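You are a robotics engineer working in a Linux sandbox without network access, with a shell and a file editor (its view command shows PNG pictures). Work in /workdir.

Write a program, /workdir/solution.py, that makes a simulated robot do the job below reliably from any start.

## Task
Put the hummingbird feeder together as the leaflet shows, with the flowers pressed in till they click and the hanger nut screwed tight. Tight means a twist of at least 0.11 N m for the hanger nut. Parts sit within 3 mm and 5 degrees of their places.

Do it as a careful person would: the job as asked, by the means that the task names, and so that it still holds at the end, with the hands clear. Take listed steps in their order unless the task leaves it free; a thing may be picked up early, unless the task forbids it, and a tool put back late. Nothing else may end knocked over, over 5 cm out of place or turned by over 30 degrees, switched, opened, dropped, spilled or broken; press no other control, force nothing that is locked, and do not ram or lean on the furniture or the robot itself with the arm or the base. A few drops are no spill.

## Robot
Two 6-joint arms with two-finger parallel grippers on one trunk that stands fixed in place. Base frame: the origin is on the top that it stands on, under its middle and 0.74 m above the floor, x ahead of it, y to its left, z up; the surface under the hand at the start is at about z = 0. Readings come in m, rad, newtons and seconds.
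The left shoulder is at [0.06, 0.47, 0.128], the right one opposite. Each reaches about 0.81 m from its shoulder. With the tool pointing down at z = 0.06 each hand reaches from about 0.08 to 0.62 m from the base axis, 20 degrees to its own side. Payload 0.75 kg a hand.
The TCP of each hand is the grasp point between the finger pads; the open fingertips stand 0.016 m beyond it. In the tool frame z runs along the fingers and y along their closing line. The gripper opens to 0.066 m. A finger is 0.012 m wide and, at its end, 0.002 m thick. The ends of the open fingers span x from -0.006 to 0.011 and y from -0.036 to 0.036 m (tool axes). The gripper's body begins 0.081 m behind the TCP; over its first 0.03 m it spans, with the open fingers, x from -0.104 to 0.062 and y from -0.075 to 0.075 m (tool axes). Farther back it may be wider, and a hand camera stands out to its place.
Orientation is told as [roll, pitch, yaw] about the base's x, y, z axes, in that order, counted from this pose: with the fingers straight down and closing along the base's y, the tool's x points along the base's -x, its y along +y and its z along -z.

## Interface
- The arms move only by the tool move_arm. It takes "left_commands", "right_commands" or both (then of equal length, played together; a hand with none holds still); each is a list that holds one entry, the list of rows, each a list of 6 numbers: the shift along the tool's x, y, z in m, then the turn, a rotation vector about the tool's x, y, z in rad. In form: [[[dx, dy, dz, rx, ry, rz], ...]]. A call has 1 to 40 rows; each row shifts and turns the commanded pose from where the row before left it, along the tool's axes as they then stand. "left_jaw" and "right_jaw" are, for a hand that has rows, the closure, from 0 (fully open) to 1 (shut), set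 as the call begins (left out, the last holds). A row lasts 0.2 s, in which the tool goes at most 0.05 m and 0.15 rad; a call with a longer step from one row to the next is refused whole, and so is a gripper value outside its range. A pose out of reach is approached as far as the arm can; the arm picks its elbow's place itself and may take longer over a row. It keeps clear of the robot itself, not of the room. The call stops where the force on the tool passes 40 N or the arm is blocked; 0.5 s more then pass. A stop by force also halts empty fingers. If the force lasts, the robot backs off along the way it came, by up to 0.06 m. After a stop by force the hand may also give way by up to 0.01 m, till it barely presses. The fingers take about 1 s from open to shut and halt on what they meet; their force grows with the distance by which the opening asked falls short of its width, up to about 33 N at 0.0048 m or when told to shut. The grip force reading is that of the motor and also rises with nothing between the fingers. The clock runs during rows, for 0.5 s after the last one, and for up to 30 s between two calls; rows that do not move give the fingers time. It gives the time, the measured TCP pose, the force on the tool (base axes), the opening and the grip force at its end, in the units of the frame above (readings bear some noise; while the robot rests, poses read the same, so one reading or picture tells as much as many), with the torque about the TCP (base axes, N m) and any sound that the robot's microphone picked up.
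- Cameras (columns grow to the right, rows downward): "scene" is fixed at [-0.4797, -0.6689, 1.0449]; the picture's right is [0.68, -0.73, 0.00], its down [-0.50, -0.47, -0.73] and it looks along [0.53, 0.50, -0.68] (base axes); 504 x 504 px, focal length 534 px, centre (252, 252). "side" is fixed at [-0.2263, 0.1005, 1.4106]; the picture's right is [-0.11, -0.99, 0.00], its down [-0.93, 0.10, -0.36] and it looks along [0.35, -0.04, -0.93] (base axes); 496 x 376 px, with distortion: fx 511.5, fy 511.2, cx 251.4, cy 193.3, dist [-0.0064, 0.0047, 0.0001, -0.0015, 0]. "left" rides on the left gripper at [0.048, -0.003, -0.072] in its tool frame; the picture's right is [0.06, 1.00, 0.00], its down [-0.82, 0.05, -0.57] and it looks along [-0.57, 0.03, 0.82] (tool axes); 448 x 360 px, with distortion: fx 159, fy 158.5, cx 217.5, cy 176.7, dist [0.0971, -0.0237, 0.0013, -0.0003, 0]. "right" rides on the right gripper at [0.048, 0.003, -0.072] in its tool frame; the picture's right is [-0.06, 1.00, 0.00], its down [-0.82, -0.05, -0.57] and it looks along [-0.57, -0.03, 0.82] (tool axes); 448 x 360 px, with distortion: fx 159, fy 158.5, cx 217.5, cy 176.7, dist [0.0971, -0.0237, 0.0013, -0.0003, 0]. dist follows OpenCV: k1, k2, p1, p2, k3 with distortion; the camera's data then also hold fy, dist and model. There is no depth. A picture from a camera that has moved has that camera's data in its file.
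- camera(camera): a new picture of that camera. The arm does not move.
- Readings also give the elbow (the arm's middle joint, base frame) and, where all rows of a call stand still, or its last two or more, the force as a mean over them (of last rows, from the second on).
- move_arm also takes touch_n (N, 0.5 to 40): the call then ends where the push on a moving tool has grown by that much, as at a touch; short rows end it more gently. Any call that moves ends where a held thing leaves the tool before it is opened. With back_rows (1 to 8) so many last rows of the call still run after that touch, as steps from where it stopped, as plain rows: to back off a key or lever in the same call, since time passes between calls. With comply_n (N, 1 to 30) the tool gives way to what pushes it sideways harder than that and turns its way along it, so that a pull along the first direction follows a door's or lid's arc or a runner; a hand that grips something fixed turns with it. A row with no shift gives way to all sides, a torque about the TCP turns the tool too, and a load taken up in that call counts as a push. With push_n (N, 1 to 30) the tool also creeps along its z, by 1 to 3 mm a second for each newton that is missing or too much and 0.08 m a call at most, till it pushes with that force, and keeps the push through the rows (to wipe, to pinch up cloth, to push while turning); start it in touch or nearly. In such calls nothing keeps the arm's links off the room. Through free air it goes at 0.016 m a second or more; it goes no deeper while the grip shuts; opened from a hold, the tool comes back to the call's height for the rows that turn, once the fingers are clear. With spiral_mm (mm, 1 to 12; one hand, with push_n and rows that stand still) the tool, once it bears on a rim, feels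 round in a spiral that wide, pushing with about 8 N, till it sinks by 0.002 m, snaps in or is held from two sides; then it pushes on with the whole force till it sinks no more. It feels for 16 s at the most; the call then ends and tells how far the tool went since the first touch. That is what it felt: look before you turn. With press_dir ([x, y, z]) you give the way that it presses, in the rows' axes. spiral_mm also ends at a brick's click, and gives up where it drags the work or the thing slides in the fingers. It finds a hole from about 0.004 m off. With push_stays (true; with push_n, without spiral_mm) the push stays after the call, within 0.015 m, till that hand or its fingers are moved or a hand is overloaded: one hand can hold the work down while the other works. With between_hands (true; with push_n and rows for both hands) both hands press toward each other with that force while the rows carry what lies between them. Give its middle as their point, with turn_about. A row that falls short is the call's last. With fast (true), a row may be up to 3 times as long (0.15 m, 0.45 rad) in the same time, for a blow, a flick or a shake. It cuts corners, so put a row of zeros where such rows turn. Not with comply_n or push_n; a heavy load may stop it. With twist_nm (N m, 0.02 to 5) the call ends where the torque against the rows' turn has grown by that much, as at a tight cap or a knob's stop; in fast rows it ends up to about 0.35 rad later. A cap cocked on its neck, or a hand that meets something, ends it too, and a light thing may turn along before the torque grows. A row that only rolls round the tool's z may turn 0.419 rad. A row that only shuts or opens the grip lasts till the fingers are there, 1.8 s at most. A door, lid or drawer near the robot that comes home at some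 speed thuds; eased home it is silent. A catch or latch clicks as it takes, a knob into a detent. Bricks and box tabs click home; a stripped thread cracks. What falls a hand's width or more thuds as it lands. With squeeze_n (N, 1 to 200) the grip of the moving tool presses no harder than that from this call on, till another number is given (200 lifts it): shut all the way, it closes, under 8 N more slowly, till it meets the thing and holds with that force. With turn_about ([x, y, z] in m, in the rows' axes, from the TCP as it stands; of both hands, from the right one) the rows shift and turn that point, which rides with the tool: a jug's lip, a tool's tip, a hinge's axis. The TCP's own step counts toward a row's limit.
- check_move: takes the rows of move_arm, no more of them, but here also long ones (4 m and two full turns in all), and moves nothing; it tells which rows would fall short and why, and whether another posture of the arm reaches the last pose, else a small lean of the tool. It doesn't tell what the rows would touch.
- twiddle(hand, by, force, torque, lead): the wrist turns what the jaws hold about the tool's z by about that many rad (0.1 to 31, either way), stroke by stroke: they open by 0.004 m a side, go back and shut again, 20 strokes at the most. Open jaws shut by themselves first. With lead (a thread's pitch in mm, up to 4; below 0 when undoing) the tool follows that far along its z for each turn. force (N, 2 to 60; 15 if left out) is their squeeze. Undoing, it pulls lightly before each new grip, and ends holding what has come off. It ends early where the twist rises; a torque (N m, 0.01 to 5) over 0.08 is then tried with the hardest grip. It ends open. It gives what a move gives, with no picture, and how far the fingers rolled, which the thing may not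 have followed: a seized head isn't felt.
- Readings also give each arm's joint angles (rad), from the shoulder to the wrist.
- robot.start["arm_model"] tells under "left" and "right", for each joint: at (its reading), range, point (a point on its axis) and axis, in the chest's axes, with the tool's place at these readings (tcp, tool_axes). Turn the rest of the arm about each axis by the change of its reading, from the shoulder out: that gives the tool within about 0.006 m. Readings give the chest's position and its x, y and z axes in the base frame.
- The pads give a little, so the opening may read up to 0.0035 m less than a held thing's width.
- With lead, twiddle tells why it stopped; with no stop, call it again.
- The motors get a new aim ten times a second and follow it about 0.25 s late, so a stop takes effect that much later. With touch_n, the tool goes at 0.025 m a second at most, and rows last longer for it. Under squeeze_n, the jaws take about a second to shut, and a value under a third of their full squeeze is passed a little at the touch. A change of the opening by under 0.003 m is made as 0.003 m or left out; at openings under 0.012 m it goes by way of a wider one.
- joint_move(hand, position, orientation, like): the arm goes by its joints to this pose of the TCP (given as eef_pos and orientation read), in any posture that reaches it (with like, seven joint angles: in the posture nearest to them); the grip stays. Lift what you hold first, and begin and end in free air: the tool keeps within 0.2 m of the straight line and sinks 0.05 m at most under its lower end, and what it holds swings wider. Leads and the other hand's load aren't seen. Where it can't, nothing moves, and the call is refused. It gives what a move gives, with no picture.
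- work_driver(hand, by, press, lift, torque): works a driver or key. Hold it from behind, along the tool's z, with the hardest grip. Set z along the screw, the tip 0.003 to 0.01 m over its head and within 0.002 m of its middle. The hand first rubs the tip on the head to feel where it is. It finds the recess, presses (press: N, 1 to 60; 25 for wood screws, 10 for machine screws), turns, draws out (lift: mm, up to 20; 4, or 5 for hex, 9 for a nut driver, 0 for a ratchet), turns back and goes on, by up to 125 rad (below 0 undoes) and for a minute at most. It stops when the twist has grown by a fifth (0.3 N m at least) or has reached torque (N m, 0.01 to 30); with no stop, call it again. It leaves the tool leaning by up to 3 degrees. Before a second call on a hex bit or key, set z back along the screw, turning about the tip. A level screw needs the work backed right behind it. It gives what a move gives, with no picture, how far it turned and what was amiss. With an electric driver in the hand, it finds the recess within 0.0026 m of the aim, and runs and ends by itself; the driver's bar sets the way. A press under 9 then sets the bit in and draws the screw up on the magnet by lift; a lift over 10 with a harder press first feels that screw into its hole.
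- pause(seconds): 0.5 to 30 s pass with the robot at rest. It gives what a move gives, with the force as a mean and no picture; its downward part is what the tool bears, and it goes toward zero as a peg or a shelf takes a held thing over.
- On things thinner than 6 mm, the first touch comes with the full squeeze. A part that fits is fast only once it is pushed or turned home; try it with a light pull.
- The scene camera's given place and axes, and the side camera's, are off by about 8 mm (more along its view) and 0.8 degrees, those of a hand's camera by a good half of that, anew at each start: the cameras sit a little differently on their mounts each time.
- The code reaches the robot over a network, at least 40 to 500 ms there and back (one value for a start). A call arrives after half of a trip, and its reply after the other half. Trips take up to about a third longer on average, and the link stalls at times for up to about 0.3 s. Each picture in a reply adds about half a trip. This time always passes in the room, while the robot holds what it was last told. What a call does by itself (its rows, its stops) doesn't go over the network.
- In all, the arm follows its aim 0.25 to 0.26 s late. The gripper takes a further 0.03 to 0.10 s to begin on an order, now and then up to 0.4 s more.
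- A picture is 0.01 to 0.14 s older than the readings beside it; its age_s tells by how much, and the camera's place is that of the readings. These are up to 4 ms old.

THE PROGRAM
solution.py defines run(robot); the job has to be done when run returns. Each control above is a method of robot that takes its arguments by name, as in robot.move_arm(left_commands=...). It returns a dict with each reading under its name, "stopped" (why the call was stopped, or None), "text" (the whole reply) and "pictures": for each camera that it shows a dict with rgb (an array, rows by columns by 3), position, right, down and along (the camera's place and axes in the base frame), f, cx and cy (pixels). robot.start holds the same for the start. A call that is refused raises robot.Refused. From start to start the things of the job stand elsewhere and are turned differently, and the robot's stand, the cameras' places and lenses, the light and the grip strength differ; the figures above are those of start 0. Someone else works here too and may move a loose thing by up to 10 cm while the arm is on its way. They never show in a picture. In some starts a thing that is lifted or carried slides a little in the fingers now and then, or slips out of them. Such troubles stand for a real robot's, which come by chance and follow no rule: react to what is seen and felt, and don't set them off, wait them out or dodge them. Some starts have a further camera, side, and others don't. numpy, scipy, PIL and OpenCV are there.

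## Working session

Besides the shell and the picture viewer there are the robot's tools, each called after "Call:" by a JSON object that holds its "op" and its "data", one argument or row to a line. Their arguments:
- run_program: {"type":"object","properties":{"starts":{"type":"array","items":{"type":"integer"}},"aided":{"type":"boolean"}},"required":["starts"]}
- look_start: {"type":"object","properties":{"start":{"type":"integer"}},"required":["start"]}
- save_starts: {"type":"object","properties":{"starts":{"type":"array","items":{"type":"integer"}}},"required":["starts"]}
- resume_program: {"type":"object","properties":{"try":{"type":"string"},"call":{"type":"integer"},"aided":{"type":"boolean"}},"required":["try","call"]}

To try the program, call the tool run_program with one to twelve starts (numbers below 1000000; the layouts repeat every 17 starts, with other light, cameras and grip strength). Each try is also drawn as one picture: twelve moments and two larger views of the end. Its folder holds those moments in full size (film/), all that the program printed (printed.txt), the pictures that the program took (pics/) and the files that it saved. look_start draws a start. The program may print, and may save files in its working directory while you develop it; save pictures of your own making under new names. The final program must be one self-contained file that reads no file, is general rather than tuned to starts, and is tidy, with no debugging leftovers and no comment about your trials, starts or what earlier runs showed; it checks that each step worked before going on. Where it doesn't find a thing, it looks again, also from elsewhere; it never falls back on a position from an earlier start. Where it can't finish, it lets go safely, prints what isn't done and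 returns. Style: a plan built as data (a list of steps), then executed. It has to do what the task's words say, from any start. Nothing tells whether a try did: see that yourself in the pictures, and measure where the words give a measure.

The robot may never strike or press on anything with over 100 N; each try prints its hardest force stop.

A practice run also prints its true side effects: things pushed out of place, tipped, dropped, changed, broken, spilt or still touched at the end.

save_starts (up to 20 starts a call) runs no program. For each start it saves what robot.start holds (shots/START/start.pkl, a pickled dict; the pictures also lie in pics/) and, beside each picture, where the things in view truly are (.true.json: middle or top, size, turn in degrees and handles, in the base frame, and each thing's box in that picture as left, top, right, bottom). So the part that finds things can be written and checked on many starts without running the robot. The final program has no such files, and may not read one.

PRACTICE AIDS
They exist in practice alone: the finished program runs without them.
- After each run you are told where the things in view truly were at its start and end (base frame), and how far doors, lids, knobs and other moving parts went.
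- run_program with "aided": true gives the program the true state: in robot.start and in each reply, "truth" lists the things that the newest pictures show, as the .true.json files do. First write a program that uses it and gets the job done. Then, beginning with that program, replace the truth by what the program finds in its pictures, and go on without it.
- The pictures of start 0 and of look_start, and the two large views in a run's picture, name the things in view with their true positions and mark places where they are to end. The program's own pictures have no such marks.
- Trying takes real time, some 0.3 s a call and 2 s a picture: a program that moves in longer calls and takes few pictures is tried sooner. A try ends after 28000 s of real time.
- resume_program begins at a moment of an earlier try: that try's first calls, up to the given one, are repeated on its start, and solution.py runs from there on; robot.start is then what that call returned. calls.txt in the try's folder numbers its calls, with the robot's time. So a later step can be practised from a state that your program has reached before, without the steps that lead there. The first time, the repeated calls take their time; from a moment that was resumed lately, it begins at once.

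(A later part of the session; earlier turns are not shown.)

```bash
cd /workdir/dev; cat src/50_world.py
```

```text
# ---------------------------------------------------------------- what is where

PART_KINDS = ['basin', 'cover', 'shade', 'stopper', 'moat', 'tube'] + ['flower'] * 5 + ['nut']
TWINS = {'flower': 'nut', 'nut': 'flower'}  # parts that are easily taken for each other
PAD = np.array([0.004, 0, 0.011])
STATES = 2 * 24 + 6 * len(PART_KINDS)
JOINT_PLAY = 0.0008
CLOSE = 0.28  # the range from which a camera can judge how a part lies
PROPPED = [np.eye(3)] + [exp_rot(tilt * DEG * heading(k * np.pi / 3)) for tilt in (14, 30) for k in range(6)]


class Rig:
    """An arm as it truly stands: offsets and play of its joints, and how its camera and its base are seated."""

    def __init__(self, hand, start, first):
        self.hand, self.index = hand, np.arange(first, first + 24)
        self.shoulder = np.round(np.add(start['arm_model'][hand]['point'][1], start['chest position']), 3)
        self.offset, self.play, self.seat, self.base = np.zeros(6), np.zeros(6), pose(), pose(self.shoulder)
        self.lens = Lens(start['pictures'][hand])
        self.q, self.opening = read_joints(start, hand), start[hand + '_grip_width']
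        self.mounts, self.shunned = [], []
        self.note_mount(read_tool(start, hand), told_pose(start['pictures'][hand]))

    def note_mount(self, tool, camera):
        self.mounts.append(inv(tool) @ camera)
        mounts = np.array(self.mounts)
        self.mount = pose(np.median(pos(mounts), 0), Rotation.from_matrix(rot(mounts)).mean().as_matrix())

    def shun(self, weight=1.0, q=None):
        """Notes that a try in some posture, or in the present one, came to nothing."""
        self.shunned.append(((self.q if q is None else q).copy(), weight))

    def distaste(self, q):
        bumps = (weight * np.exp(-(((q - bad) * JOINT_LEVERS) ** 2).sum(-1) / 0.15 ** 2)
                 for bad, weight in self.shunned)
        return sum(bumps, np.zeros(q.shape[:-1]))

    def effort(self, q):
        """What counts against a posture: that it is far off, and that it was tried in vain."""
        return 0.5 * np.sqrt(np.linalg.norm((q - self.q) * JOINT_LEVERS, axis=-1)) + self.distaste(q)

    def read(self, tool):
        self.q = solve_joints(self.shoulder, tool, self.q)

    def chain(self, q):
        points, axes, T = linkage(np.zeros(3), q + self.offset)
        return apply(self.base, points), axes @ rot(self.base).T, self.base @ T

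    def joints_for(self, T, like=None):
        """The joint readings at which the tool truly has these poses."""
        return solve_joints(np.zeros(3), inv(self.base) @ T, None if like is None else like + self.offset) - self.offset

    def world(self):
        return self.chain(self.q + self.play)[2]

    def eye(self):
        return self.seat @ self.mount

    def camera(self):
        return self.world() @ self.eye()

    def range_to(self, place):
        return np.linalg.norm(place - pos(self.camera()))

    def jacobian(self, camera=False):
        points, axes, T = self.chain(self.q + self.play)
        J, joints = np.zeros((6, STATES)), twists(axes, points)
        J[:, self.index] = np.c_[joints, joints, nudges(T, pos(T @ self.seat)) * camera, nudges(pose(), pos(self.base))]
        return J

    def correct(self, x):
        self.offset, self.play = self.offset + x[:6], self.play + x[6:12]
        self.seat, self.base = nudged(self.seat, x[12:18]), nudged(self.base, x[18:])


class Thing:
    """A part. Its pose is relative to its holder: the table (None), a Rig, or the Thing that it is fitted to."""

    def __init__(self, kind, first):
        self.kind, self.shape, self.index = kind, SHAPES[kind], np.arange(first, first + 6)
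        self.holder = self.local = self.match = None
        self.sightings = self.misses = self.tries = 0
        self.known = self.done = False
        self.guesses, self.judged_from, self.upset = [], np.inf, kind in TWINS

    @property
    def sure(self):
        return self.known and not self.misses

    @property
    def big(self):
        return self.shape.radius > 0.05

    @property
    def may_lean(self):
        """A wide part that has fallen may be propped up by whatever it fell on."""
        return self.big and self.upset and self.holder is None and self.kind != 'basin'

    def forget(self):
        self.known, self.judged_from = False, np.inf

    def frame(self):
        return pose() if self.holder is None else self.holder.world()

    def world(self):
        return self.frame() @ self.local

    def rides(self, other):
        return self.holder is other or isinstance(self.holder, Thing) and self.holder.rides(other)

    def with_riders(self, world):
        return [thing for thing in world.known() if thing is self or thing.rides(self)]

    def covered(self, world):
        """The height up to which other parts are stacked on this one."""
        return max((pos(t.local)[2] + t.shape.height + 0.003 for t in world.known() if t.holder is self), default=0.0)

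    def place(self):
        return apply(self.world(), self.shape.middle)

    def overlaps(self, other):
        return np.linalg.norm(self.place() - other.place()) < 0.7 * (self.shape.radius + other.shape.radius)

    def floor(self):
        return apply(self.world(), self.shape.hull)[:, 2].min()

    def jacobian(self):
        J = np.zeros((6, STATES)) if self.holder is None else self.holder.jacobian()
        J[:, self.index] = nudges(self.frame(), pos(self.world()))
        return J

    def correct(self, x):
        if self.known:
            self.local = nudged(self.local, x)

    def creep(self):
        """Covariance of how far a held part slides down between two looks; a flower also rolls between the pads."""
        sliding = spread(UP * (2 * MM if self.shape.radius > 0.024 else 0.7 * MM), 0, rot(self.frame()).T)
        return sliding + spread([0.6 * MM, 0.6 * MM, 0], UP * 0.08, rot(self.local)) * (self.kind == 'flower')

    def slack(self):
        """Covariance of a small move that may have happened unseen."""
        if self.holder is None:
            drift = 0.03 if self.misses and self.kind == 'basin' else 0.003
            return self.at_rest(rot(self.local), drift, 0.12)
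        if isinstance(self.holder, Rig):
            return pivoted(spread([2 * MM, 1 * MM, 2 * MM], [0.03, 0.08, 0.03]), pos(self.local) - PAD)
        if self.done or self.kind == 'nut':
            return spread(0.2 * MM, [0.002, 0.002, 0.1])
        return spread([0.4 * MM, 0.4 * MM, 2 * MM], [0.01, 0.01, 0.1])

    def at_rest(self, R, shift, spin):
        """Covariance for the part as it rests on the table, turned by R."""
        if self.may_lean:
            return spread([shift, shift, 6 * MM], [0.1, 0.1, spin])
        level = R[2, 2] > 0.98
        lean = 0.001 if level and self.shape.radius > 0.02 else 0.015 if level else 0.04
        return spread([shift, shift, 0.15 * MM if level else 0.6 * MM], [lean, lean, spin])


class World:
    """A Kalman filter over both arms' errors and all parts' poses."""

    def __init__(self, start):
        self.rigs = {hand: Rig(hand, start, 24 * k) for k, hand in enumerate(HANDS)}
        self.things = [Thing(kind, 48 + 6 * k) for k, kind in enumerate(PART_KINDS)]
        self.fixtures, self.hints = {}, {kind: [] for kind in SHAPES}
        rig = np.r_[[0.025, 0.015, 0.015, 0.065, 0.04, 0.04], [JOINT_PLAY] * 6, [0.0045] * 3, [0.008] * 3,
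                    [0.009, 0.004, 0.003], [0.006] * 3]
        self.P = np.diag(np.r_[rig, rig, np.zeros(STATES - 48)] ** 2)

    def all_of(self, kind):
        return [thing for thing in self.things if thing.kind == kind]

    def __getitem__(self, kind):
        return self.all_of(kind)[0]

    def known(self):
        return [thing for thing in self.things if thing.known]

    def wanted(self, kind):
        """The loose parts of a kind that are unknown or were missed."""
        return [thing for thing in self.all_of(kind) if not thing.sure and thing.holder is None]

    def near_rack(self, place, within):
        return 'rack' in self.fixtures and self.fixtures['rack'].distance(place * [1, 1, 0]) < within

    def level_under(self, place):
        return RACK[2] * self.near_rack(place, MM)

    def reset(self, index, covariance):
        self.P[index], self.P[:, index] = 0, 0
        self.P[np.ix_(index, index)] = covariance

    def loosen(self, thing, covariance):
        self.P[np.ix_(thing.index, thing.index)] += covariance

    def put(self, thing, holder, T, covariance):
        """Gives a part a new holder and a new pose in the base frame."""
        thing.known, thing.holder, thing.misses, thing.guesses = True, holder, 0, []
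        thing.local = inv(thing.frame()) @ T
        self.reset(thing.index, covariance)

    def lose(self, thing, guesses):
        """Takes a part for lost under where it was; guesses are holders and poses on them where it may have landed."""
        T = thing.shape.resting(thing.place(), turn(2, azimuth(thing.world()[:3, 0])), self.level_under(thing.place()))
        thing.holder, thing.upset = None, True
        self.put(thing, None, T, thing.at_rest(rot(T), 0.004, 0.1))
        thing.misses, thing.guesses = 1, guesses
        for flower in self.all_of('flower'):
            flower.misses += flower.rides(thing)

    def release(self, thing):
        """Takes a part for lying loose where it is."""
        thing.local, thing.holder = thing.world(), None
        self.reset(thing.index, spread(2 * MM, 0.05))

    def question(self, thing):
        """Has a part that can't be got at judged anew, and forgets what may never have been there."""
        for loose in self.known():
            if loose.holder is None and loose.kind != 'basin':
                if loose.misses or loose is thing and thing.judged_from > CLOSE:
                    loose.forget()
                elif loose is thing:
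                    thing.judged_from = np.inf

    def relative(self, rig, thing):
        """A part's pose in a hand camera's frame, and how it changes with the filter's states."""
        camera, T = rig.camera(), thing.world()
        J = thing.jacobian() - rig.jacobian(camera=True)
        return inv(camera) @ T, np.r_[rot(camera).T @ (J[:3] + np.cross(J[3:].T, pos(T)).T), rot(camera).T @ J[3:]]

    def surprise(self, J, match):
        """How unlikely a match is by the filter's lights, as a squared number of deviations."""
        S = J @ self.P @ J.T + match.blur()
        x = S @ np.linalg.solve(match.H @ S + np.eye(6), match.g)
        return x @ np.linalg.solve(S, x) + (x - match.x) @ match.H @ (x - match.x)

    def update(self, J, H, g, blur):
        PJ = self.P @ J.T
        mix = np.linalg.inv(H @ (J @ PJ + blur) + np.eye(6))
        x = PJ @ mix @ g
        self.P -= PJ @ mix @ H @ PJ.T
        self.P = (self.P + self.P.T) / 2
        for item in list(self.rigs.values()) + self.things:
            item.correct(x[item.index])

    def in_front(self, rig, but=None):
        """The other parts, as seen from a hand's camera."""
        back = inv(rig.camera())
        return [(thing.shape, back @ thing.world()) for thing in self.things
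                if (thing.sure or thing.holder is rig) and thing is not but]

    def observe(self, rig, data):
        """Takes in a hand camera's picture: follows the known parts, then looks for the others."""
        rig.read(told_pose(data) @ inv(rig.mount))
        rig.play = np.zeros(6)
        self.reset(rig.index[6:12], np.eye(6) * JOINT_PLAY ** 2)
        picture = Picture(data['rgb'], rig.lens, rig.camera())
        for thing in self.things:
            thing.match = None
            if thing.holder is rig:
                self.loosen(thing, thing.creep())
        for thing in sorted(self.known(), key=lambda t: (t.misses, -min(t.sightings, 3))):
            self.follow(rig, picture, thing)
            if thing.match and rig.range_to(thing.place()) < 0.75 * thing.judged_from:
                self.recheck(rig, picture, thing)
        self.renumber(rig, picture)
        self.discover(rig, picture)
        self.weed()
        return picture

    def follow(self, rig, picture, thing):
        guess, J = self.relative(rig, thing)
        centre = apply(guess, thing.shape.middle)
        far = np.linalg.norm(centre)
        if centre[2] < 0.35 * far - thing.shape.size or far > 0.33 + 7 * thing.shape.radius:
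            return
        basin, others = self['basin'], self.in_front(rig, thing)
        loose = [thing, basin] if thing.big and thing.holder is basin and basin.match is None else [thing]
        prior = J @ self.P @ J.T + sum(J[:, part.index] @ part.slack() @ J[:, part.index].T for part in loose)
        shape = SHINY_NUT if thing.kind == 'nut' and thing.holder is not None else thing.shape
        match = Match(picture, shape, guess, prior, others).fit()
        may_spin = thing.shape.five and not isinstance(thing.holder, Thing) and abs(axis_of(thing.world())[2]) > 0.9
        if may_spin and match.support > 0.4 and match.spin_support < 0.5:
            spin = match.spin()
            better = Match(picture, thing.shape, guess @ pose(R=turn(2, spin)), prior, others).fit()
            if better.spin_support > max(match.spin_support + 0.2, 0.5) and better.spun.sum() > 13:
                match, thing.local = better, thing.local @ pose(R=turn(2, spin))
                self.loosen(thing, spread(0, [0, 0, 0.2], rot(thing.local)))
        if match.support < 0.55:
            thing.misses += match.support < 0.4 and match.view > 0.6 and match.count > 14
            return
        if match.view < 0.25 and match.count < 40:
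            return
        if self.surprise(J, match) > 20:
            unmoved = Match(picture, shape, match.guess, J @ self.P @ J.T + match.blur(), others).fit()
            if match.support > unmoved.support + 0.12:
                for part in loose:
                    self.loosen(part, 4 * part.slack())
            else:
                match = unmoved
        self.accept(thing, match, J)
        loose[-1].misses = 0

    def renumber(self, rig, picture):
        """When a flower on the cover is missed, turns the feeder by fifths till its flowers are where they are seen."""
        basin, at, back = self['basin'], self['basin'].local, inv(rig.camera())
        flowers = [flower for flower in self.all_of('flower') if flower.holder is self['cover']]
        if all(flower.sure for flower in flowers) or not (basin.match or self['cover'].match):
            return

        def proof(fifths):
            basin.local = at @ pose(R=turn(2, fifths * FIFTH))
            matches = [Match(picture, flower.shape, back @ flower.world(), spread(1.5 * MM, 0.03),
                             self.in_front(rig, flower)).fit() for flower in flowers]
            return sum((match.support - 0.45) * match.view for match in matches) - 0.3 * (fifths > 0)

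        basin.local = at @ pose(R=turn(2, max(range(5), key=proof) * FIFTH))

    def weed(self):
        """Of two loose parts that seem to lie in the same place, forgets the one that was seen less well."""
        loose = sorted((t for t in self.known() if t.holder is None and not t.big),
                       key=lambda t: (t.misses, t.judged_from))
        for first, second in combinations(loose, 2):
            if first.known and second.known and first.overlaps(second):
                second.forget()

    def accept(self, thing, match, J):
        doubt = max(1, self.surprise(J, match) / 8)
        self.update(J, match.H / doubt, match.g / doubt, match.blur() * doubt)
        thing.match, thing.misses = match, 0
        thing.sightings += 1

    def identify(self, rig, picture, thing, place, floor, others):
        """Tries the ways in which a part can lie on a level floor about a place; gives the best match.
        Its less usual ways need more proof from afar, and unless it is easily upset or has fallen."""
        camera, shape, proof = rig.camera(), thing.shape, max(rig.range_to(place) / 0.15, 1) * (1 if thing.upset else 4)
        axes, matches = np.kron(np.eye(2), rot(camera).T), []

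        def attempt(rest, yaw, about, shift, spin, lean=np.eye(3)):
            R = lean @ turn(2, yaw) @ shape.rests[rest]
            prior = axes @ thing.at_rest(R, shift, spin) @ axes.T + spread(1.5 * MM, 0.015)
            guess = inv(camera) @ shape.resting(about, R, floor)
            match = Match(picture, shape, guess, prior + self.doubt(rig, place), others).fit()
            match.merit = match.judged() * (1, 0.94, 0.92, 0.78)[rest] ** proof
            matches.append(match)
            return match

        lying = [rest for rest, R in enumerate(shape.rests) if abs(R[2, 2]) < 0.98]
        for rest, R in enumerate(shape.rests):
            if rest in lying:
                tried = [attempt(rest, yaw, place, 0.3 * shape.radius, 0.3) for yaw in np.arange(8) * np.pi / 4]
                for match in sorted(tried, key=lambda match: -match.merit)[:2]:
                    T = camera @ match.pose
                    attempt(lying[0], azimuth(axis_of(T)), apply(T, shape.middle), 0.15 * shape.radius, 0.2)
                continue
            first = max((attempt(rest, 0, place, 0.3 * shape.radius, 0.05, lean)
                         for lean in PROPPED[:None if thing.may_lean else 1]), key=lambda match: match.merit)
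            if (shape.five or thing.may_lean) and first.support > 0.25:
                T = camera @ first.pose
                lean = swing(R[:, 2], axis_of(T)) if thing.may_lean else np.eye(3)
                spun = lean.T @ rot(T) @ turn(2, first.spin() if shape.five else 0)
                yaw = azimuth(spun[:, 0]) - azimuth(R[:, 0])
                attempt(rest, yaw, apply(T, shape.middle), 0.1 * shape.radius, 0.1, lean).merit *= 1.1
            if max(match.merit for match in matches) > 0.8:
                break
        return max(matches, key=lambda match: match.merit)

    def doubt(self, rig, place):
        """Covariance that the arm's errors give to the table under a place, in the camera's frame."""
        camera, J = rig.camera(), rig.jacobian(camera=True)
        J = np.r_[J[:3] + np.cross(J[3:].T, place).T, J[3:]] * np.array([0, 0, 1, 1, 1, 0])[:, None]
        J = np.kron(np.eye(2), rot(camera).T) @ J
        return J @ self.P @ J.T

    def adopt(self, rig, thing, match):
        """Takes a match for a part that lies loose, whatever was known of it before."""
        if thing.kind == 'basin' and thing.known:
            match.renumber(inv(rig.camera()) @ thing.world())
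        T = rig.camera() @ match.guess
        self.put(thing, None, T, thing.at_rest(rot(T), 0.1, 0.5))
        thing.sightings, thing.judged_from = 0, rig.range_to(thing.place())
        self.accept(thing, match, self.relative(rig, thing)[1])

    def recheck(self, rig, picture, thing):
        """Judges anew how a loose part lies, and whether it isn't rather a twin that is still wanted."""
        if thing.holder is not None or thing.kind == 'basin' or not thing.known:
            return
        camera, spot = rig.camera(), (thing.place(), thing.floor())
        if self.near_rack(thing.place(), 0.02) and not thing.big:
            spot = self.footing(thing.shape, camera, apply(inv(camera), thing.place()))
        where = *spot, self.in_front(rig, thing)
        match = self.identify(rig, picture, thing, *where)
        for twin in sorted(self.wanted(TWINS.get(thing.kind)), key=lambda twin: twin.known)[:1]:
            rival = self.identify(rig, picture, twin, *where)
            if rival.merit > max(match.merit + 0.15, 0.6):
                thing.forget()
                return self.adopt(rig, twin, rival)
        if match.merit < 0.5:
            return
        thing.judged_from = rig.range_to(thing.place())
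        was, margin = thing.match, 0.08 * (thing.kind == 'nut')
        turned = was and angle_between(axis_of(match.pose), axis_of(was.pose)) > 0.2
        if was is None or (turned or abs(spot[1] - thing.floor()) > 0.012) and match.merit > was.judged() + margin:
            self.adopt(rig, thing, match)

    def try_guesses(self, rig, picture, thing):
        """Looks for a lost part at the places on the feeder where it may have landed."""
        camera, others, found = rig.camera(), self.in_front(rig, thing), []
        for holder, local in thing.guesses:
            prior = spread([2 * MM, 2 * MM, 3 * MM], [0.08, 0.08, 0.3], rot(camera).T)
            match = Match(picture, thing.shape, inv(camera) @ holder.world() @ local, prior, others).fit()
            if thing.shape.five and match.support > 0.3:
                match = Match(picture, thing.shape, match.pose @ pose(R=turn(2, match.spin())), prior, others).fit()
            found.append((match.judged(), holder, match))
        merit, holder, match = max(found, key=lambda item: item[0])
        if merit > 0.55:
            self.put(thing, holder, camera @ match.guess, spread([2 * MM, 2 * MM, 4 * MM], [0.1, 0.1, 0.3]))
            self.accept(thing, match, self.relative(rig, thing)[1])

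    def discover(self, rig, picture):
        """Looks for parts that are unknown or were missed among the patches of colour that nothing explains."""
        for thing in self.things:
            if not thing.sure and thing.guesses:
                self.try_guesses(rig, picture, thing)
        for kind in filter(self.wanted, dict.fromkeys(PART_KINDS)):
            shape = SHAPES[kind]
            for place, floor in self.patches(rig, picture, shape):
                wanted = self.wanted(kind)
                if not wanted or any(np.linalg.norm(t.place() - place) < 0.7 * shape.radius
                                     for t in self.all_of(kind) if t.sure):
                    continue
                thing = min(wanted, key=lambda t: np.linalg.norm(t.place() - place) if t.known else 0.04)
                match = self.identify(rig, picture, thing, place, floor, self.in_front(rig))
                self.hints[kind] = [hint for hint in self.hints[kind] if np.linalg.norm(hint - place) > 0.03]
                if match.merit > 0.55:
                    self.adopt(rig, thing, match)
                elif match.merit > 0.2:
                    self.hints[kind].append(place)

    def footing(self, shape, camera, ray):
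        """The place of a part that is seen along a ray, and the level that it lies on: the cover, rack or table."""
        cover = self['cover']

        def place(floor):
            return at_height(camera, ray, floor + min(shape.middle[2], 0.02 if shape.five else 1))

        if cover.known and shape.radius < 0.025 and cover.holder is self['basin']:
            centre = apply(cover.world(), UP * PLATE)
            if np.linalg.norm((place(centre[2]) - centre)[:2]) < cover.shape.radius:
                return place(centre[2]), centre[2]
        level = min(self.level_under(place(floor)) for floor in (0, RACK[2]))
        return place(level), level

    def patches(self, rig, picture, shape):
        """Places and floors under unexplained patches of a shape's colour and of about its size."""
        camera, lens = rig.camera(), rig.lens
        mask = ((picture.maps[shape.colour] > 0.4) & (picture.blocked == 0)).astype(np.uint8)
        for other, at in self.in_front(rig):
            if other.colour == shape.colour or any({other.colour, shape.colour} <= alike for alike in (PALE, GOLDEN)):
                blank(mask, lens, apply(at, other.hull[other.hull[:, 2] < 0.1]))
            if other.height > 0.1:
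                rod = np.concatenate([5 * MM * COMPASS + UP * z for z in np.arange(0.02, 0.21, 0.02)])
                blank(mask, lens, apply(at, rod))
        for name, fixture in self.fixtures.items():
            if name == 'leaflet' or shape.colour in PALE:
                blank(mask, lens, apply(inv(camera), fixture.outline()))
        mask = cv2.morphologyEx(cv2.morphologyEx(mask, cv2.MORPH_CLOSE, disc(3)), cv2.MORPH_OPEN, disc(3))
        _, labels, stats, centres = cv2.connectedComponentsWithStats(mask)
        places = []
        for label in 1 + np.argsort(-stats[1:, 4])[:25]:
            area, (place, floor) = stats[label, 4], self.footing(shape, camera, lens.rays(centres[label]))
            if area < 25 or not on_table(place) or rig.range_to(place) > 0.35 + 6 * shape.radius:
                continue
            hull = apply(inv(camera), shape.hull[shape.hull[:, 2] < 0.1] + np.r_[place[:2], floor])
            expected = cv2.contourArea(cv2.convexHull(np.float32(lens.project(hull))))
            if 0.25 * expected < area < 1.8 * expected and picture.toned(shape.colour, labels == label):
                places.append((place, floor))
        return places[:7]


def blank(mask, lens, points):
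    """Clears what the hull of some points in the camera's frame covers of a mask."""
    points = points[points[:, 2] > 0.2 * np.linalg.norm(points, axis=1)]
    if len(points) > 2:
        hull = cv2.convexHull(np.int32(np.round(lens.project(points))))
        cv2.fillConvexPoly(mask, hull, 0)
        cv2.polylines(mask, [hull], True, 0, 3)
```

```bash
cd /workdir/dev; cat src/85_job.py
```

```text
# ---------------------------------------------------------------- handling the parts

SPOTS = level_grid([-0.004] * 2, [0.0042] * 2, 0.0005).reshape(-1, 3)
WRIST_TURN, FIRST_TURN = 2.8, 1.7
TIP, EYE_FOOT = UP * TIP_Z, NUT_BODY[-1][1] * MM
TIGHT = 0.33  # N m at the wrist: the twist asked for, the wrist's own friction and a margin


def next_peck(misses):
    """The offset at which a hole is likeliest to be hit, after misses at some others."""
    def catch(spots):
        return np.exp(-(cdist(SPOTS[:, :2], spots[:, :2]) / 0.0015) ** 2)

    chance = np.exp(-(np.linalg.norm(SPOTS, axis=1) / 0.0024) ** 2) * (1 - 0.85 * catch(misses)).prod(1)
    return SPOTS[(chance @ catch(SPOTS)).argmax()]


class Job:
    """The two arms at work on the feeder."""

    def __init__(self, robot):
        self.robot, self.world = robot, World(robot.start)
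        self.arms = {hand: Arm(robot, self.world, hand) for hand in HANDS}
        self.turned = 0.0  # how far the nut has been screwed on

    def other(self, arm):
        return next(a for a in self.arms.values() if a is not arm)

    def park(self, arm):
        if np.abs(arm.q - PARKED * mirror(arm.hand)).max() > 0.1:
            arm.travel(PARKED * mirror(arm.hand))

    # Looking

    def look_round(self):
        """Finds the parts, the leaflet and the rack, and learns the arms' errors on the way."""
        world, shots = self.world, []
        for arm in self.arms.values():
            world.observe(arm.rig, self.robot.start['pictures'][arm.hand])
            arm.line(shifted(arm.tool, np.array([-0.03, 0, max(0.28 - pos(arm.tool)[2], 0.01)])), 0.03)
        for arm in self.arms.values():
            self.park(arm)
        for arm in self.arms.values():
            for q in survey_joints(arm.rig):
                arm.steer(between(arm.q, q, 0.06))
                shots.append((arm.rig, arm.snap()))
                world.observe(*shots[-1])
            arm.steer(between(arm.q, PARKED * mirror(arm.hand), 0.06))
        review(world, shots)
        if forget_drawings(world):
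            review(world, shots)
        for arm in self.arms.values():
            arm.take(arm.reply)

    def views(self, point, far, count):
        """Looks at a point from several sides, one after another."""
        world, taken = self.world, []
        options = [(arm, q) for arm in self.arms.values()
                   for q in view_joints(Space(world, arm.rig, parked=True), point, far)]
        for _ in range(min(count, len(options))):
            def cost(option):
                arm, q = option
                way = unit(pos(arm.rig.chain(q)[2] @ arm.rig.eye()) - point)
                alike = max((way @ seen for seen in taken), default=0)
                return np.linalg.norm((q - arm.q) * JOINT_LEVERS) + 4 * max(alike - 0.5, 0)

            arm, q = min(options, key=cost)
            self.look_from(arm, q)
            taken.append(unit(pos(arm.rig.camera()) - point))
            yield arm

    def look_from(self, arm, q):
        self.park(self.other(arm))
        arm.travel(q)
        arm.look()

    def search(self, thing):
        """Looks for a part, view by view: where it was, at patches of its colour, at its twins, all over the table."""
        world, visited = self.world, []
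        last = [thing.place()] if thing.known else []
        twins = [twin for twin in world.all_of(TWINS.get(thing.kind)) if twin.sure and twin.holder is None]
        arms = sorted(self.arms.values(), key=lambda arm: sum(np.linalg.norm(arm.rig.shoulder - at) for at in last))
        lookouts = [(arm, q) for arm in arms for q in survey_joints(arm.rig)]
        while lookouts:
            places = [place for place in last + world.hints[thing.kind][::-1] + [twin.place() for twin in twins]
                      if all(np.linalg.norm(place - seen) > 0.05 for seen in visited)]
            if places and len(visited) < 5:
                visited.append(places[0])
                for twin in twins:
                    if np.linalg.norm(twin.place() - places[0]) < 0.02:
                        twin.forget()
                yield from self.views(places[0], 0.24, 2 + (len(visited) == 1))
                continue
            arm, q = lookouts.pop(0)
            if Space(world, arm.rig, parked=True).clearance(q, arm.balls()) > 0.015:
                self.look_from(arm, q)
                yield arm

    def find(self, thing):
        if not thing.sure and not any(thing.sure for _ in self.search(thing)):
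            raise Setback(f"the {thing.kind} isn't to be seen")

    def study(self, thing):
        """Judges from close by how a loose part lies; true if that came off."""
        for arm in self.views(thing.place(), 0.2, 2):
            self.world.recheck(arm.rig, arm.picture, thing)
            if thing.judged_from < CLOSE:
                return True
        return False

    # Taking and letting go

    def approach(self, thing, seat):
        """Brings a hand before a part and looks at it; gives the arm, its grasp and the seat that it serves, if any."""
        if any(arm.load for arm in self.arms.values()):
            raise Setback('a hand is still full')
        target, seen_by, blind = seat, None, 0
        for _ in range(8):
            if not thing.sure:
                self.find(thing)
                target, seen_by = seat, None
            _, hand, T = best_pick(self.world, thing, seat)
            if hand:
                target = seat
            elif target is not seat:
                _, hand, T = best_pick(self.world, thing, target)
            if not hand and thing.holder is None and thing.kind != 'basin':
                if thing.judged_from > CLOSE and self.study(thing):
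                    continue
                target = best_stopover(self.world, thing, seat)
                _, hand, T = best_pick(self.world, thing, target)
            if not hand:
                break
            arm = self.arms[hand]
            if arm is seen_by and arm.near(backed(T), 0.02, 0.25):
                return arm, T, target
            self.park(self.other(arm))
            opening = widest_opening(Space(self.world, arm.rig, [thing]), thing.kind, T)
            arm.travel(arm.rig.joints_for(backed(T)), jaw=1 - opening / FULL_OPENING)
            picture = arm.look()
            if thing.kind != 'basin':
                self.world.recheck(arm.rig, picture, thing)
                blind += thing.match is None
                thing.misses = int(thing.match is None and blind < 3)
                if thing.misses:
                    arm.rig.shun()
            seen_by = arm
        self.world.question(thing)
        self.start_afresh()
        raise Setback(f"the {thing.kind} can't be got at")

    def grip(self, thing, seat):
        """Closes a hand on a part; gives the arm and the seat to go to."""
        arm, T, target = self.approach(thing, seat)
        arm.open(widest_opening(Space(self.world, arm.rig, [thing]), thing.kind, T))
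        for goal, step, within, tries in ((backed(T, 0.015), 0.012, 2 * MM, 6), (T, 0.006, 1.2 * MM, 4)):
            if not arm.line(goal, step) and arm.reply['stopped']:
                break
            arm.settle(goal, within, PAD, tries)
        else:
            arm.shut()
        if not arm.filled(thing.kind):
            self.let_go(arm, thing)
            arm.look()
            raise Setback(f"the {thing.kind} wasn't gripped")
        local = inv(arm.tool) @ thing.world()
        local = shifted(local, -apply(local, UP * FITS[thing.kind].grip) * [0, 1, 0])
        jolt = spread([1.5 * MM, 1.5 * MM, 0.8 * MM], [0.02, 0.02, 0.15], rot(arm.tool).T)
        self.world.put(thing, arm.rig, arm.tool @ local, pivoted(jolt, pos(local) - PAD))
        return arm, target

    def check_hold(self, arm, thing):
        """Sees how a part sits in the fingers."""
        arm.look()
        if not arm.filled(thing.kind):
            raise Setback(f'the {thing.kind} slipped out of the fingers')

    def lift(self, arm, thing):
        """Raises a part off what it lies on, or off the rod, unless it hangs free."""
        low = Space(self.world, arm.rig).room(arm.tool, arm.balls()) < 0.022
        height = max(LIFT * low, (ROD_TOP + 0.015 - thing.floor()) * on_rod(self.world, thing))
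        if height > 0:
            arm.line(shifted(arm.tool, UP * height), 0.01)
        self.check_hold(arm, thing)

    def let_go(self, arm, thing):
        arm.open(opening_for(thing.kind))
        arm.line(backed(arm.tool), 0.012)

    def put_down(self, arm, thing, frame):
        """Lowers a part on to the table and leaves it there."""
        T = frame @ inv(thing.local)
        arm.line(shifted(T, UP * 0.008), 0.008)
        arm.settle(shifted(T, UP * 0.008), MM, PAD)
        arm.line(shifted(T, -UP * 0.003), 0.003, free=False)
        R = thing.shape.settled(rot(frame))
        self.world.put(thing, None, thing.shape.resting(thing.place(), R), thing.at_rest(R, 0.003, 0.1))
        self.let_go(arm, thing)
        self.world.recheck(arm.rig, arm.look(), thing)

    # Carrying

    def best_frame(self, arm, thing, seat):
        """The best of a seat's frames for the part as it is held."""
        tools = seat.frames @ inv(thing.local)
        merit = seat.rate(Space(self.world, arm.rig, [thing]), thing.kind, tools, margin=0.3)
        q = arm.rig.joints_for(shifted(tools, UP * seat.rise))
        merit -= seat.costs + arm.rig.effort(q)
        if thing.kind == 'cover' and seat.final:
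            merit[np.arange(len(merit)) % (len(SPINS) // 5) > 0] -= 2.5
        if thing.kind == 'nut' and seat.final:
            merit[q[:, 5] > WRIST_TURN - FIRST_TURN] -= 2.5
        if not np.isfinite(merit).any():
            raise Setback(f"the {thing.kind} can't be put in its place as it is held")
        return seat.frames[merit.argmax()]

    def sight(self, arm, thing, above):
        """Looks at the feeder past the held part, from as near a pose of the tool as will do; true if it is seen."""
        rig, basin = arm.rig, self.world['basin']
        hidden = 1 - np.uint8(arm.picture.blocked)
        blank(hidden, rig.lens, apply(inv(rig.eye()) @ thing.local, thing.shape.hull))
        shifts = np.array([far * heading(spin) + UP * up for far in (0.03, 0.06, 0.1, 0.15, 0.2, 0.25)
                           for spin in SPINS[::2] for up in (-0.08, -0.04, 0.01, 0.06)])
        tools = shifted(above, shifts)
        bowl = basin.shape.hull[basin.shape.hull[:, 2] < 0.03][::3]
        uv = rig.lens.project(apply(inv(tools @ rig.eye()) @ basin.world(), bowl))
        share = (rig.lens.inside(uv, 12) * sample(hidden, uv)).mean(1)
        q = rig.joints_for(tools)
        merit = np.minimum(share, 0.8) - 2 * np.linalg.norm(shifts, axis=1) - 0.5 * rig.distaste(q)
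        merit[~in_range(q, 0.05) | (Space(self.world, rig).clearance(q, arm.balls()) < 0.02)] = -np.inf
        if np.isfinite(merit).any():
            arm.travel(q[merit.argmax()])
        self.check_hold(arm, thing)
        seen = any(part.match for part in basin.with_riders(self.world) if part.big)
        if not seen:
            rig.shun()
        return seen

    def carry(self, arm, thing, seat):
        """Brings a part over its seat, after a look at the feeder; gives the part's pose in the seat."""
        sighted, there = not seat.final, False
        for _ in range(7):
            frame = self.best_frame(arm, thing, seat_of(self.world, thing.kind) if seat.final else seat)
            above = shifted(frame, UP * seat.rise) @ inv(thing.local)
            if not sighted:
                sighted = self.sight(arm, thing, above)
            elif there and arm.near(above, 0.012, 0.15):
                return frame
            else:
                arm.travel(arm.rig.joints_for(above))
                self.check_hold(arm, thing)
                there = True
        raise Setback(f"the {thing.kind} doesn't come over its place")

    def move_feeder(self, shift):
        """Lifts the feeder a little by its rod, and shifts or turns it."""
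        basin = self.world['basin']
        arm, _ = self.grip(basin, shift)
        start = basin.world()
        motions = shift.motions(pos(start), easing(max(np.linalg.norm(shift.by) / 0.008, abs(shift.spin) / 0.07)))
        lifted = shifted(arm.tool, UP * shift.rise)
        arm.line(lifted, 0.004)
        arm.steer(arm.rig.joints_for(motions @ lifted))
        self.check_hold(arm, basin)
        self.put_down(arm, basin, basin.shape.resting(basin.place(), rot(squared(basin))))

    def bring(self, thing):
        """Brings a part over its seat on the feeder, if need be by way of the table; gives the arm."""
        for _ in range(7):
            self.find(thing)
            self.find(self.world['basin'])
            shift = best_shift(self.world, thing, EASY if thing.kind == 'flower' else 0)
            if shift:
                self.move_feeder(shift)
                continue
            arm, seat = self.grip(thing, seat_of(self.world, thing.kind))
            self.lift(arm, thing)
            seat = seat or spare_seat(self.world, thing)
            frame = self.carry(arm, thing, seat)
            if seat.final:
                return arm
            self.put_down(arm, thing, frame)
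        raise Setback(f"the {thing.kind} doesn't get to the feeder")

    # Fitting

    def over_seat(self, thing, tool=None):
        """Where the mouth of a held part is, now or in a pose of the tool, from its place in the seat under it."""
        mouth, T = UP * FITS[thing.kind].mouth, thing.world() if tool is None else tool @ thing.local
        return apply(T, mouth) - apply(seat_under(self.world, thing), mouth)

    def tool_over_seat(self, thing, offset):
        return shifted(seat_under(self.world, thing), offset) @ inv(thing.local)

    def peck(self, arm, thing, offset, depth):
        """Lowers a part gently to a depth under some offset from its seat; gives where it caught, if it did."""
        level = self.tool_over_seat(thing, offset)
        arm.line(shifted(level, UP * 0.006), 0.006)
        touch = arm.sink(level, apply(thing.local, UP * FITS[thing.kind].mouth), depth)
        if not arm.filled(thing.kind):
            raise Setback(f'the {thing.kind} slipped out of the fingers')
        return None if touch is None else self.over_seat(thing, touch)

    def enter(self, arm, thing, rim):
        """Feels a part past a rim at some height over its seat: it pecks here and there, and looks now and then."""
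        misses, depth = np.zeros((0, 3)), min(0.006, rim - 0.003)
        for count in range(1, 13):
            level = max(misses[:, 2].max(), rim - 0.0025) if len(misses) else rim
            miss = self.peck(arm, thing, next_peck(misses) + UP * level, depth)
            if miss is None or self.over_seat(thing)[2] < 0.0035 or 'snap' in arm.sounds:
                return
            misses = np.r_[misses, [miss]]
            if count % 3 == 0:
                arm.line(shifted(arm.tool, UP * 0.008), 0.006)
                before = self.over_seat(thing)
                self.check_hold(arm, thing)
                misses += self.over_seat(thing) - before
                if tilt_of(thing.world()) > 12 * DEG:
                    break
        raise Setback(f"the {thing.kind} doesn't go in")

    def descend(self, arm, thing):
        """Takes a part down into its seat, a little at a time so that it can't press hard on the way."""
        def height():
            return self.over_seat(thing)[2]

        arm.sounds = ''
        for rim in [rim for rim in rims(thing.kind) if rim < height() + 0.004] + [0.0]:
            for stop in np.arange(rim + 0.009, height() - 0.008, 0.02)[::-1]:
                arm.line(self.tool_over_seat(thing, UP * stop), 0.008, free=False)
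                if height() > stop + 0.007:
                    self.enter(arm, thing, height())
            if rim:
                self.enter(arm, thing, rim)
        arm.sink(self.tool_over_seat(thing, 0), apply(thing.local, UP * FITS[thing.kind].mouth), 0.001)

    def leave(self, arm, thing, holder):
        """Leaves a part in its seat, and looks at it there."""
        seat = seat_under(self.world, thing)
        if thing.done:
            self.world.put(thing, holder, seat, spread(0.3 * MM, [0.004, 0.004, 0.1]))
        else:
            T = pose(np.r_[pos(seat)[:2], pos(thing.world())[2]], rot(squared(thing)))
            self.world.put(thing, holder, T, spread([0.8 * MM, 0.8 * MM, 2.5 * MM], [0.02, 0.02, 0.05]))
        self.let_go(arm, thing)
        arm.look()

    def stack(self, kind):
        """Slides a part down the rod."""
        thing = self.world[kind]
        arm = self.bring(thing)
        self.descend(arm, thing)
        self.leave(arm, thing, self.world['basin'])
        thing.done = seated(thing)

    def push_home(self, arm, point, forces):
        """Presses a flower ever harder till it clicks; a slant towards the rod keeps the feeder from tipping."""
        q, at = arm.q.copy(), apply(arm.tool, point)
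        inward = 1.2 * unit((self.world['cover'].place() - at) * [1, 1, 0])
        for force in forces:
            if 'snap' in arm.sounds or not arm.press(force, point, q, inward):
                break
            if np.linalg.norm((apply(arm.tool, point) - at)[:2]) > 0.004:
                break
        arm.press(0, point)
        return 'snap' in arm.sounds

    def poke(self, flower):
        """Presses a flower that sits loose in its hole with the shut fingertips."""
        arm, T, _ = self.approach(flower, Seat(spun(flower.world()), 0.027))
        tip = min(FINGER_ENDS, key=lambda end: apply(T, end)[2])
        T = pose(apply(flower.world(), UP * flower.shape.height) - rot(T) @ tip, rot(T))
        arm.shut()
        arm.sounds = ''
        arm.line(shifted(T, UP * 0.006))
        arm.settle(shifted(T, UP * 0.006), MM, tip)
        arm.line(shifted(T, -UP * 0.004), 0.003, free=False)
        flower.done = self.push_home(arm, tip, (7, 12, 17, 22, 28))
        arm.line(backed(shifted(T, UP * 0.008)))
        arm.look()

    def plant(self):
        """Presses one more flower into the cover."""
        world, cover = self.world, self.world['cover']

        def bother(thing):
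            far = np.linalg.norm(thing.place() - cover.place()) + (not thing.sure) * 0.2 if thing.known else 0.9
            return 0.3 * thing.tries + far

        flower = min((thing for thing in world.all_of('flower') if not thing.done), key=bother)
        flower.tries += 1
        if flower.sure and seated(flower):
            return self.poke(flower)
        if flower.holder is cover:
            world.release(flower)
        arm = self.bring(flower)
        self.descend(arm, flower)
        if self.over_seat(flower)[2] > 0.005 and 'snap' not in arm.sounds:
            raise Setback("the flower isn't in its hole")
        flower.done = self.push_home(arm, pos(flower.local), (7, 10))
        self.leave(arm, flower, cover)

    def make_room(self):
        """Moves the feeder to where a hand can turn the nut from straight above."""
        self.find(self.world['basin'])
        shift = best_shift(self.world, self.world['nut'], EASY)
        if shift:
            self.move_feeder(shift)

    def sound(self, arm, nut):
        """Touches the rod's tip with the nut's face, beside the bore, to learn the nut's height in the hand."""
        rim = FITS['nut'].plug
        if self.peck(arm, nut, arm.tool[:3, 1] * 0.0065 + UP * (rim + 0.002), 0.008) is None:
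            raise Setback("the rod's tip isn't where it was seen")
        nut.local = inv(arm.tool) @ shifted(nut.world(), UP * (rim - self.over_seat(nut)[2]))
        arm.line(shifted(arm.tool, UP * 0.006), 0.006)

    def twist(self, arm, nut, most):
        """Turns the nut on by an angle, or as far as the wrist goes; gives the torque at the wrist."""
        angle = np.clip(WRIST_TURN - arm.aim[5], 0, most)
        self.turned += angle
        nut.local = shifted(nut.local, -UP * np.clip(pos(nut.local)[2] - NUT_HOME, 0, angle * PITCH / (2 * np.pi)))
        return arm.roll(angle)

    def start_thread(self, arm, nut):
        """Gives the nut a first turn as it is held, so that it can turn both ways without taking the feeder along."""
        arm.press(3, PAD)
        play = spread([0.3 * MM, 0.3 * MM, 0.5 * MM], 0.005)
        self.world.put(nut, self.world['basin'], seat_under(self.world, nut), play)
        self.turned = 0.0
        self.twist(arm, nut, FIRST_TURN)
        arm.press(0, PAD)

    def take_eye(self, arm, nut):
        """Takes the nut by its eye, the fingertips just over its body; the shutting fingers turn the eye square."""
        for aside in (0, np.pi / 2, np.pi / 4):
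            arm.open(opening_for('nut'))
            arm.roll((arm.aim[5] + aside + WRIST_TURN) % np.pi - WRIST_TURN - arm.aim[5])
            arm.look()
            R = swing(axis_of(arm.tool), -UP) @ rot(arm.tool)
            arm.settle(pose(apply(nut.world(), UP * (EYE_FOOT + 0.002)) - R @ TIP, R), MM, TIP, tries=6)
            arm.shut()
            if 0.001 < arm.rig.opening < 0.01:
                return
        raise Setback("the nut's eye wasn't gripped")

    def stroke(self, arm, nut):
        """Turns the nut as far as the wrist goes; true once it is tight. For its last turns the fingertips press on it
        hard, which closes up the stack, keeps the feeder from turning along and tells the nut's height."""
        self.take_eye(arm, nut)
        seating, tight = self.turned * PITCH / (2 * np.pi) > FITS['nut'].seat - NUT_HOME - 0.0006, False
        q = arm.q.copy()
        if not all(arm.press(force, TIP, q) for force in ((12, 24) if seating else (4,))):
            raise Setback('the push on the nut was stopped')
        while arm.aim[5] < WRIST_TURN - 0.01 and not tight:
            tight = self.twist(arm, nut, 0.08 if seating else 1.6) > TIGHT and seating and arm.roll(0) > TIGHT
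        height = apply(inv(nut.frame()) @ arm.tool, TIP)[2] - EYE_FOOT
        arm.press(0, TIP)
        if tight and height > NUT_HOME + 0.004:
            raise Setback('the nut jams above its seat')
        return tight

    def screw(self):
        """Sets the nut on the rod and screws it tight."""
        world, nut = self.world, self.world['nut']
        if nut.holder is None:
            arm = self.bring(nut)
            self.sound(arm, nut)
            self.descend(arm, nut)
            self.start_thread(arm, nut)
        else:
            arm, T, _ = self.approach(nut, seat_of(world, 'nut'))
            arm.line(shifted(T, UP * 0.015), 0.008)
        nut.done = any(self.stroke(arm, nut) for _ in range(24))
        self.let_go(arm, nut)
        arm.look()

    # Setbacks and checks

    def start_afresh(self):
        for arm in self.arms.values():
            arm.rig.shunned.clear()

    def recover(self):
        """Frees the hands after a setback: a part still held is set down, one that has slipped is taken for lost."""
        for arm in self.arms.values():
            thing = arm.load
            arm.rig.shun(1.4)
            if thing and not arm.filled(thing.kind):
                self.world.lose(thing, landings(self.world, thing))
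            elif thing and thing.kind == 'basin':
                self.put_down(arm, thing, thing.shape.resting(thing.place(), rot(squared(thing))))
            elif thing:
                self.lift(arm, thing)
                self.put_down(arm, thing, self.carry(arm, thing, spare_seat(self.world, thing)))
            if Space(self.world, arm.rig).clearance(arm.q, arm.balls()) < 0.01 or thing and thing.misses:
                arm.open(min(max(arm.rig.opening + 0.012, opening_for(thing.kind) if thing else 0), FULL_OPENING))
                arm.line(backed(arm.tool))

    def inspect(self):
        """Looks at the finished feeder from two sides, and takes the hands away."""
        list(self.views(self.world['basin'].place(), 0.26, 2))
        self.clear_hands()

    def clear_hands(self):
        for arm in self.arms.values():
            self.park(arm)

    def planted(self):
        return sum(flower.done for flower in self.world.all_of('flower'))
```

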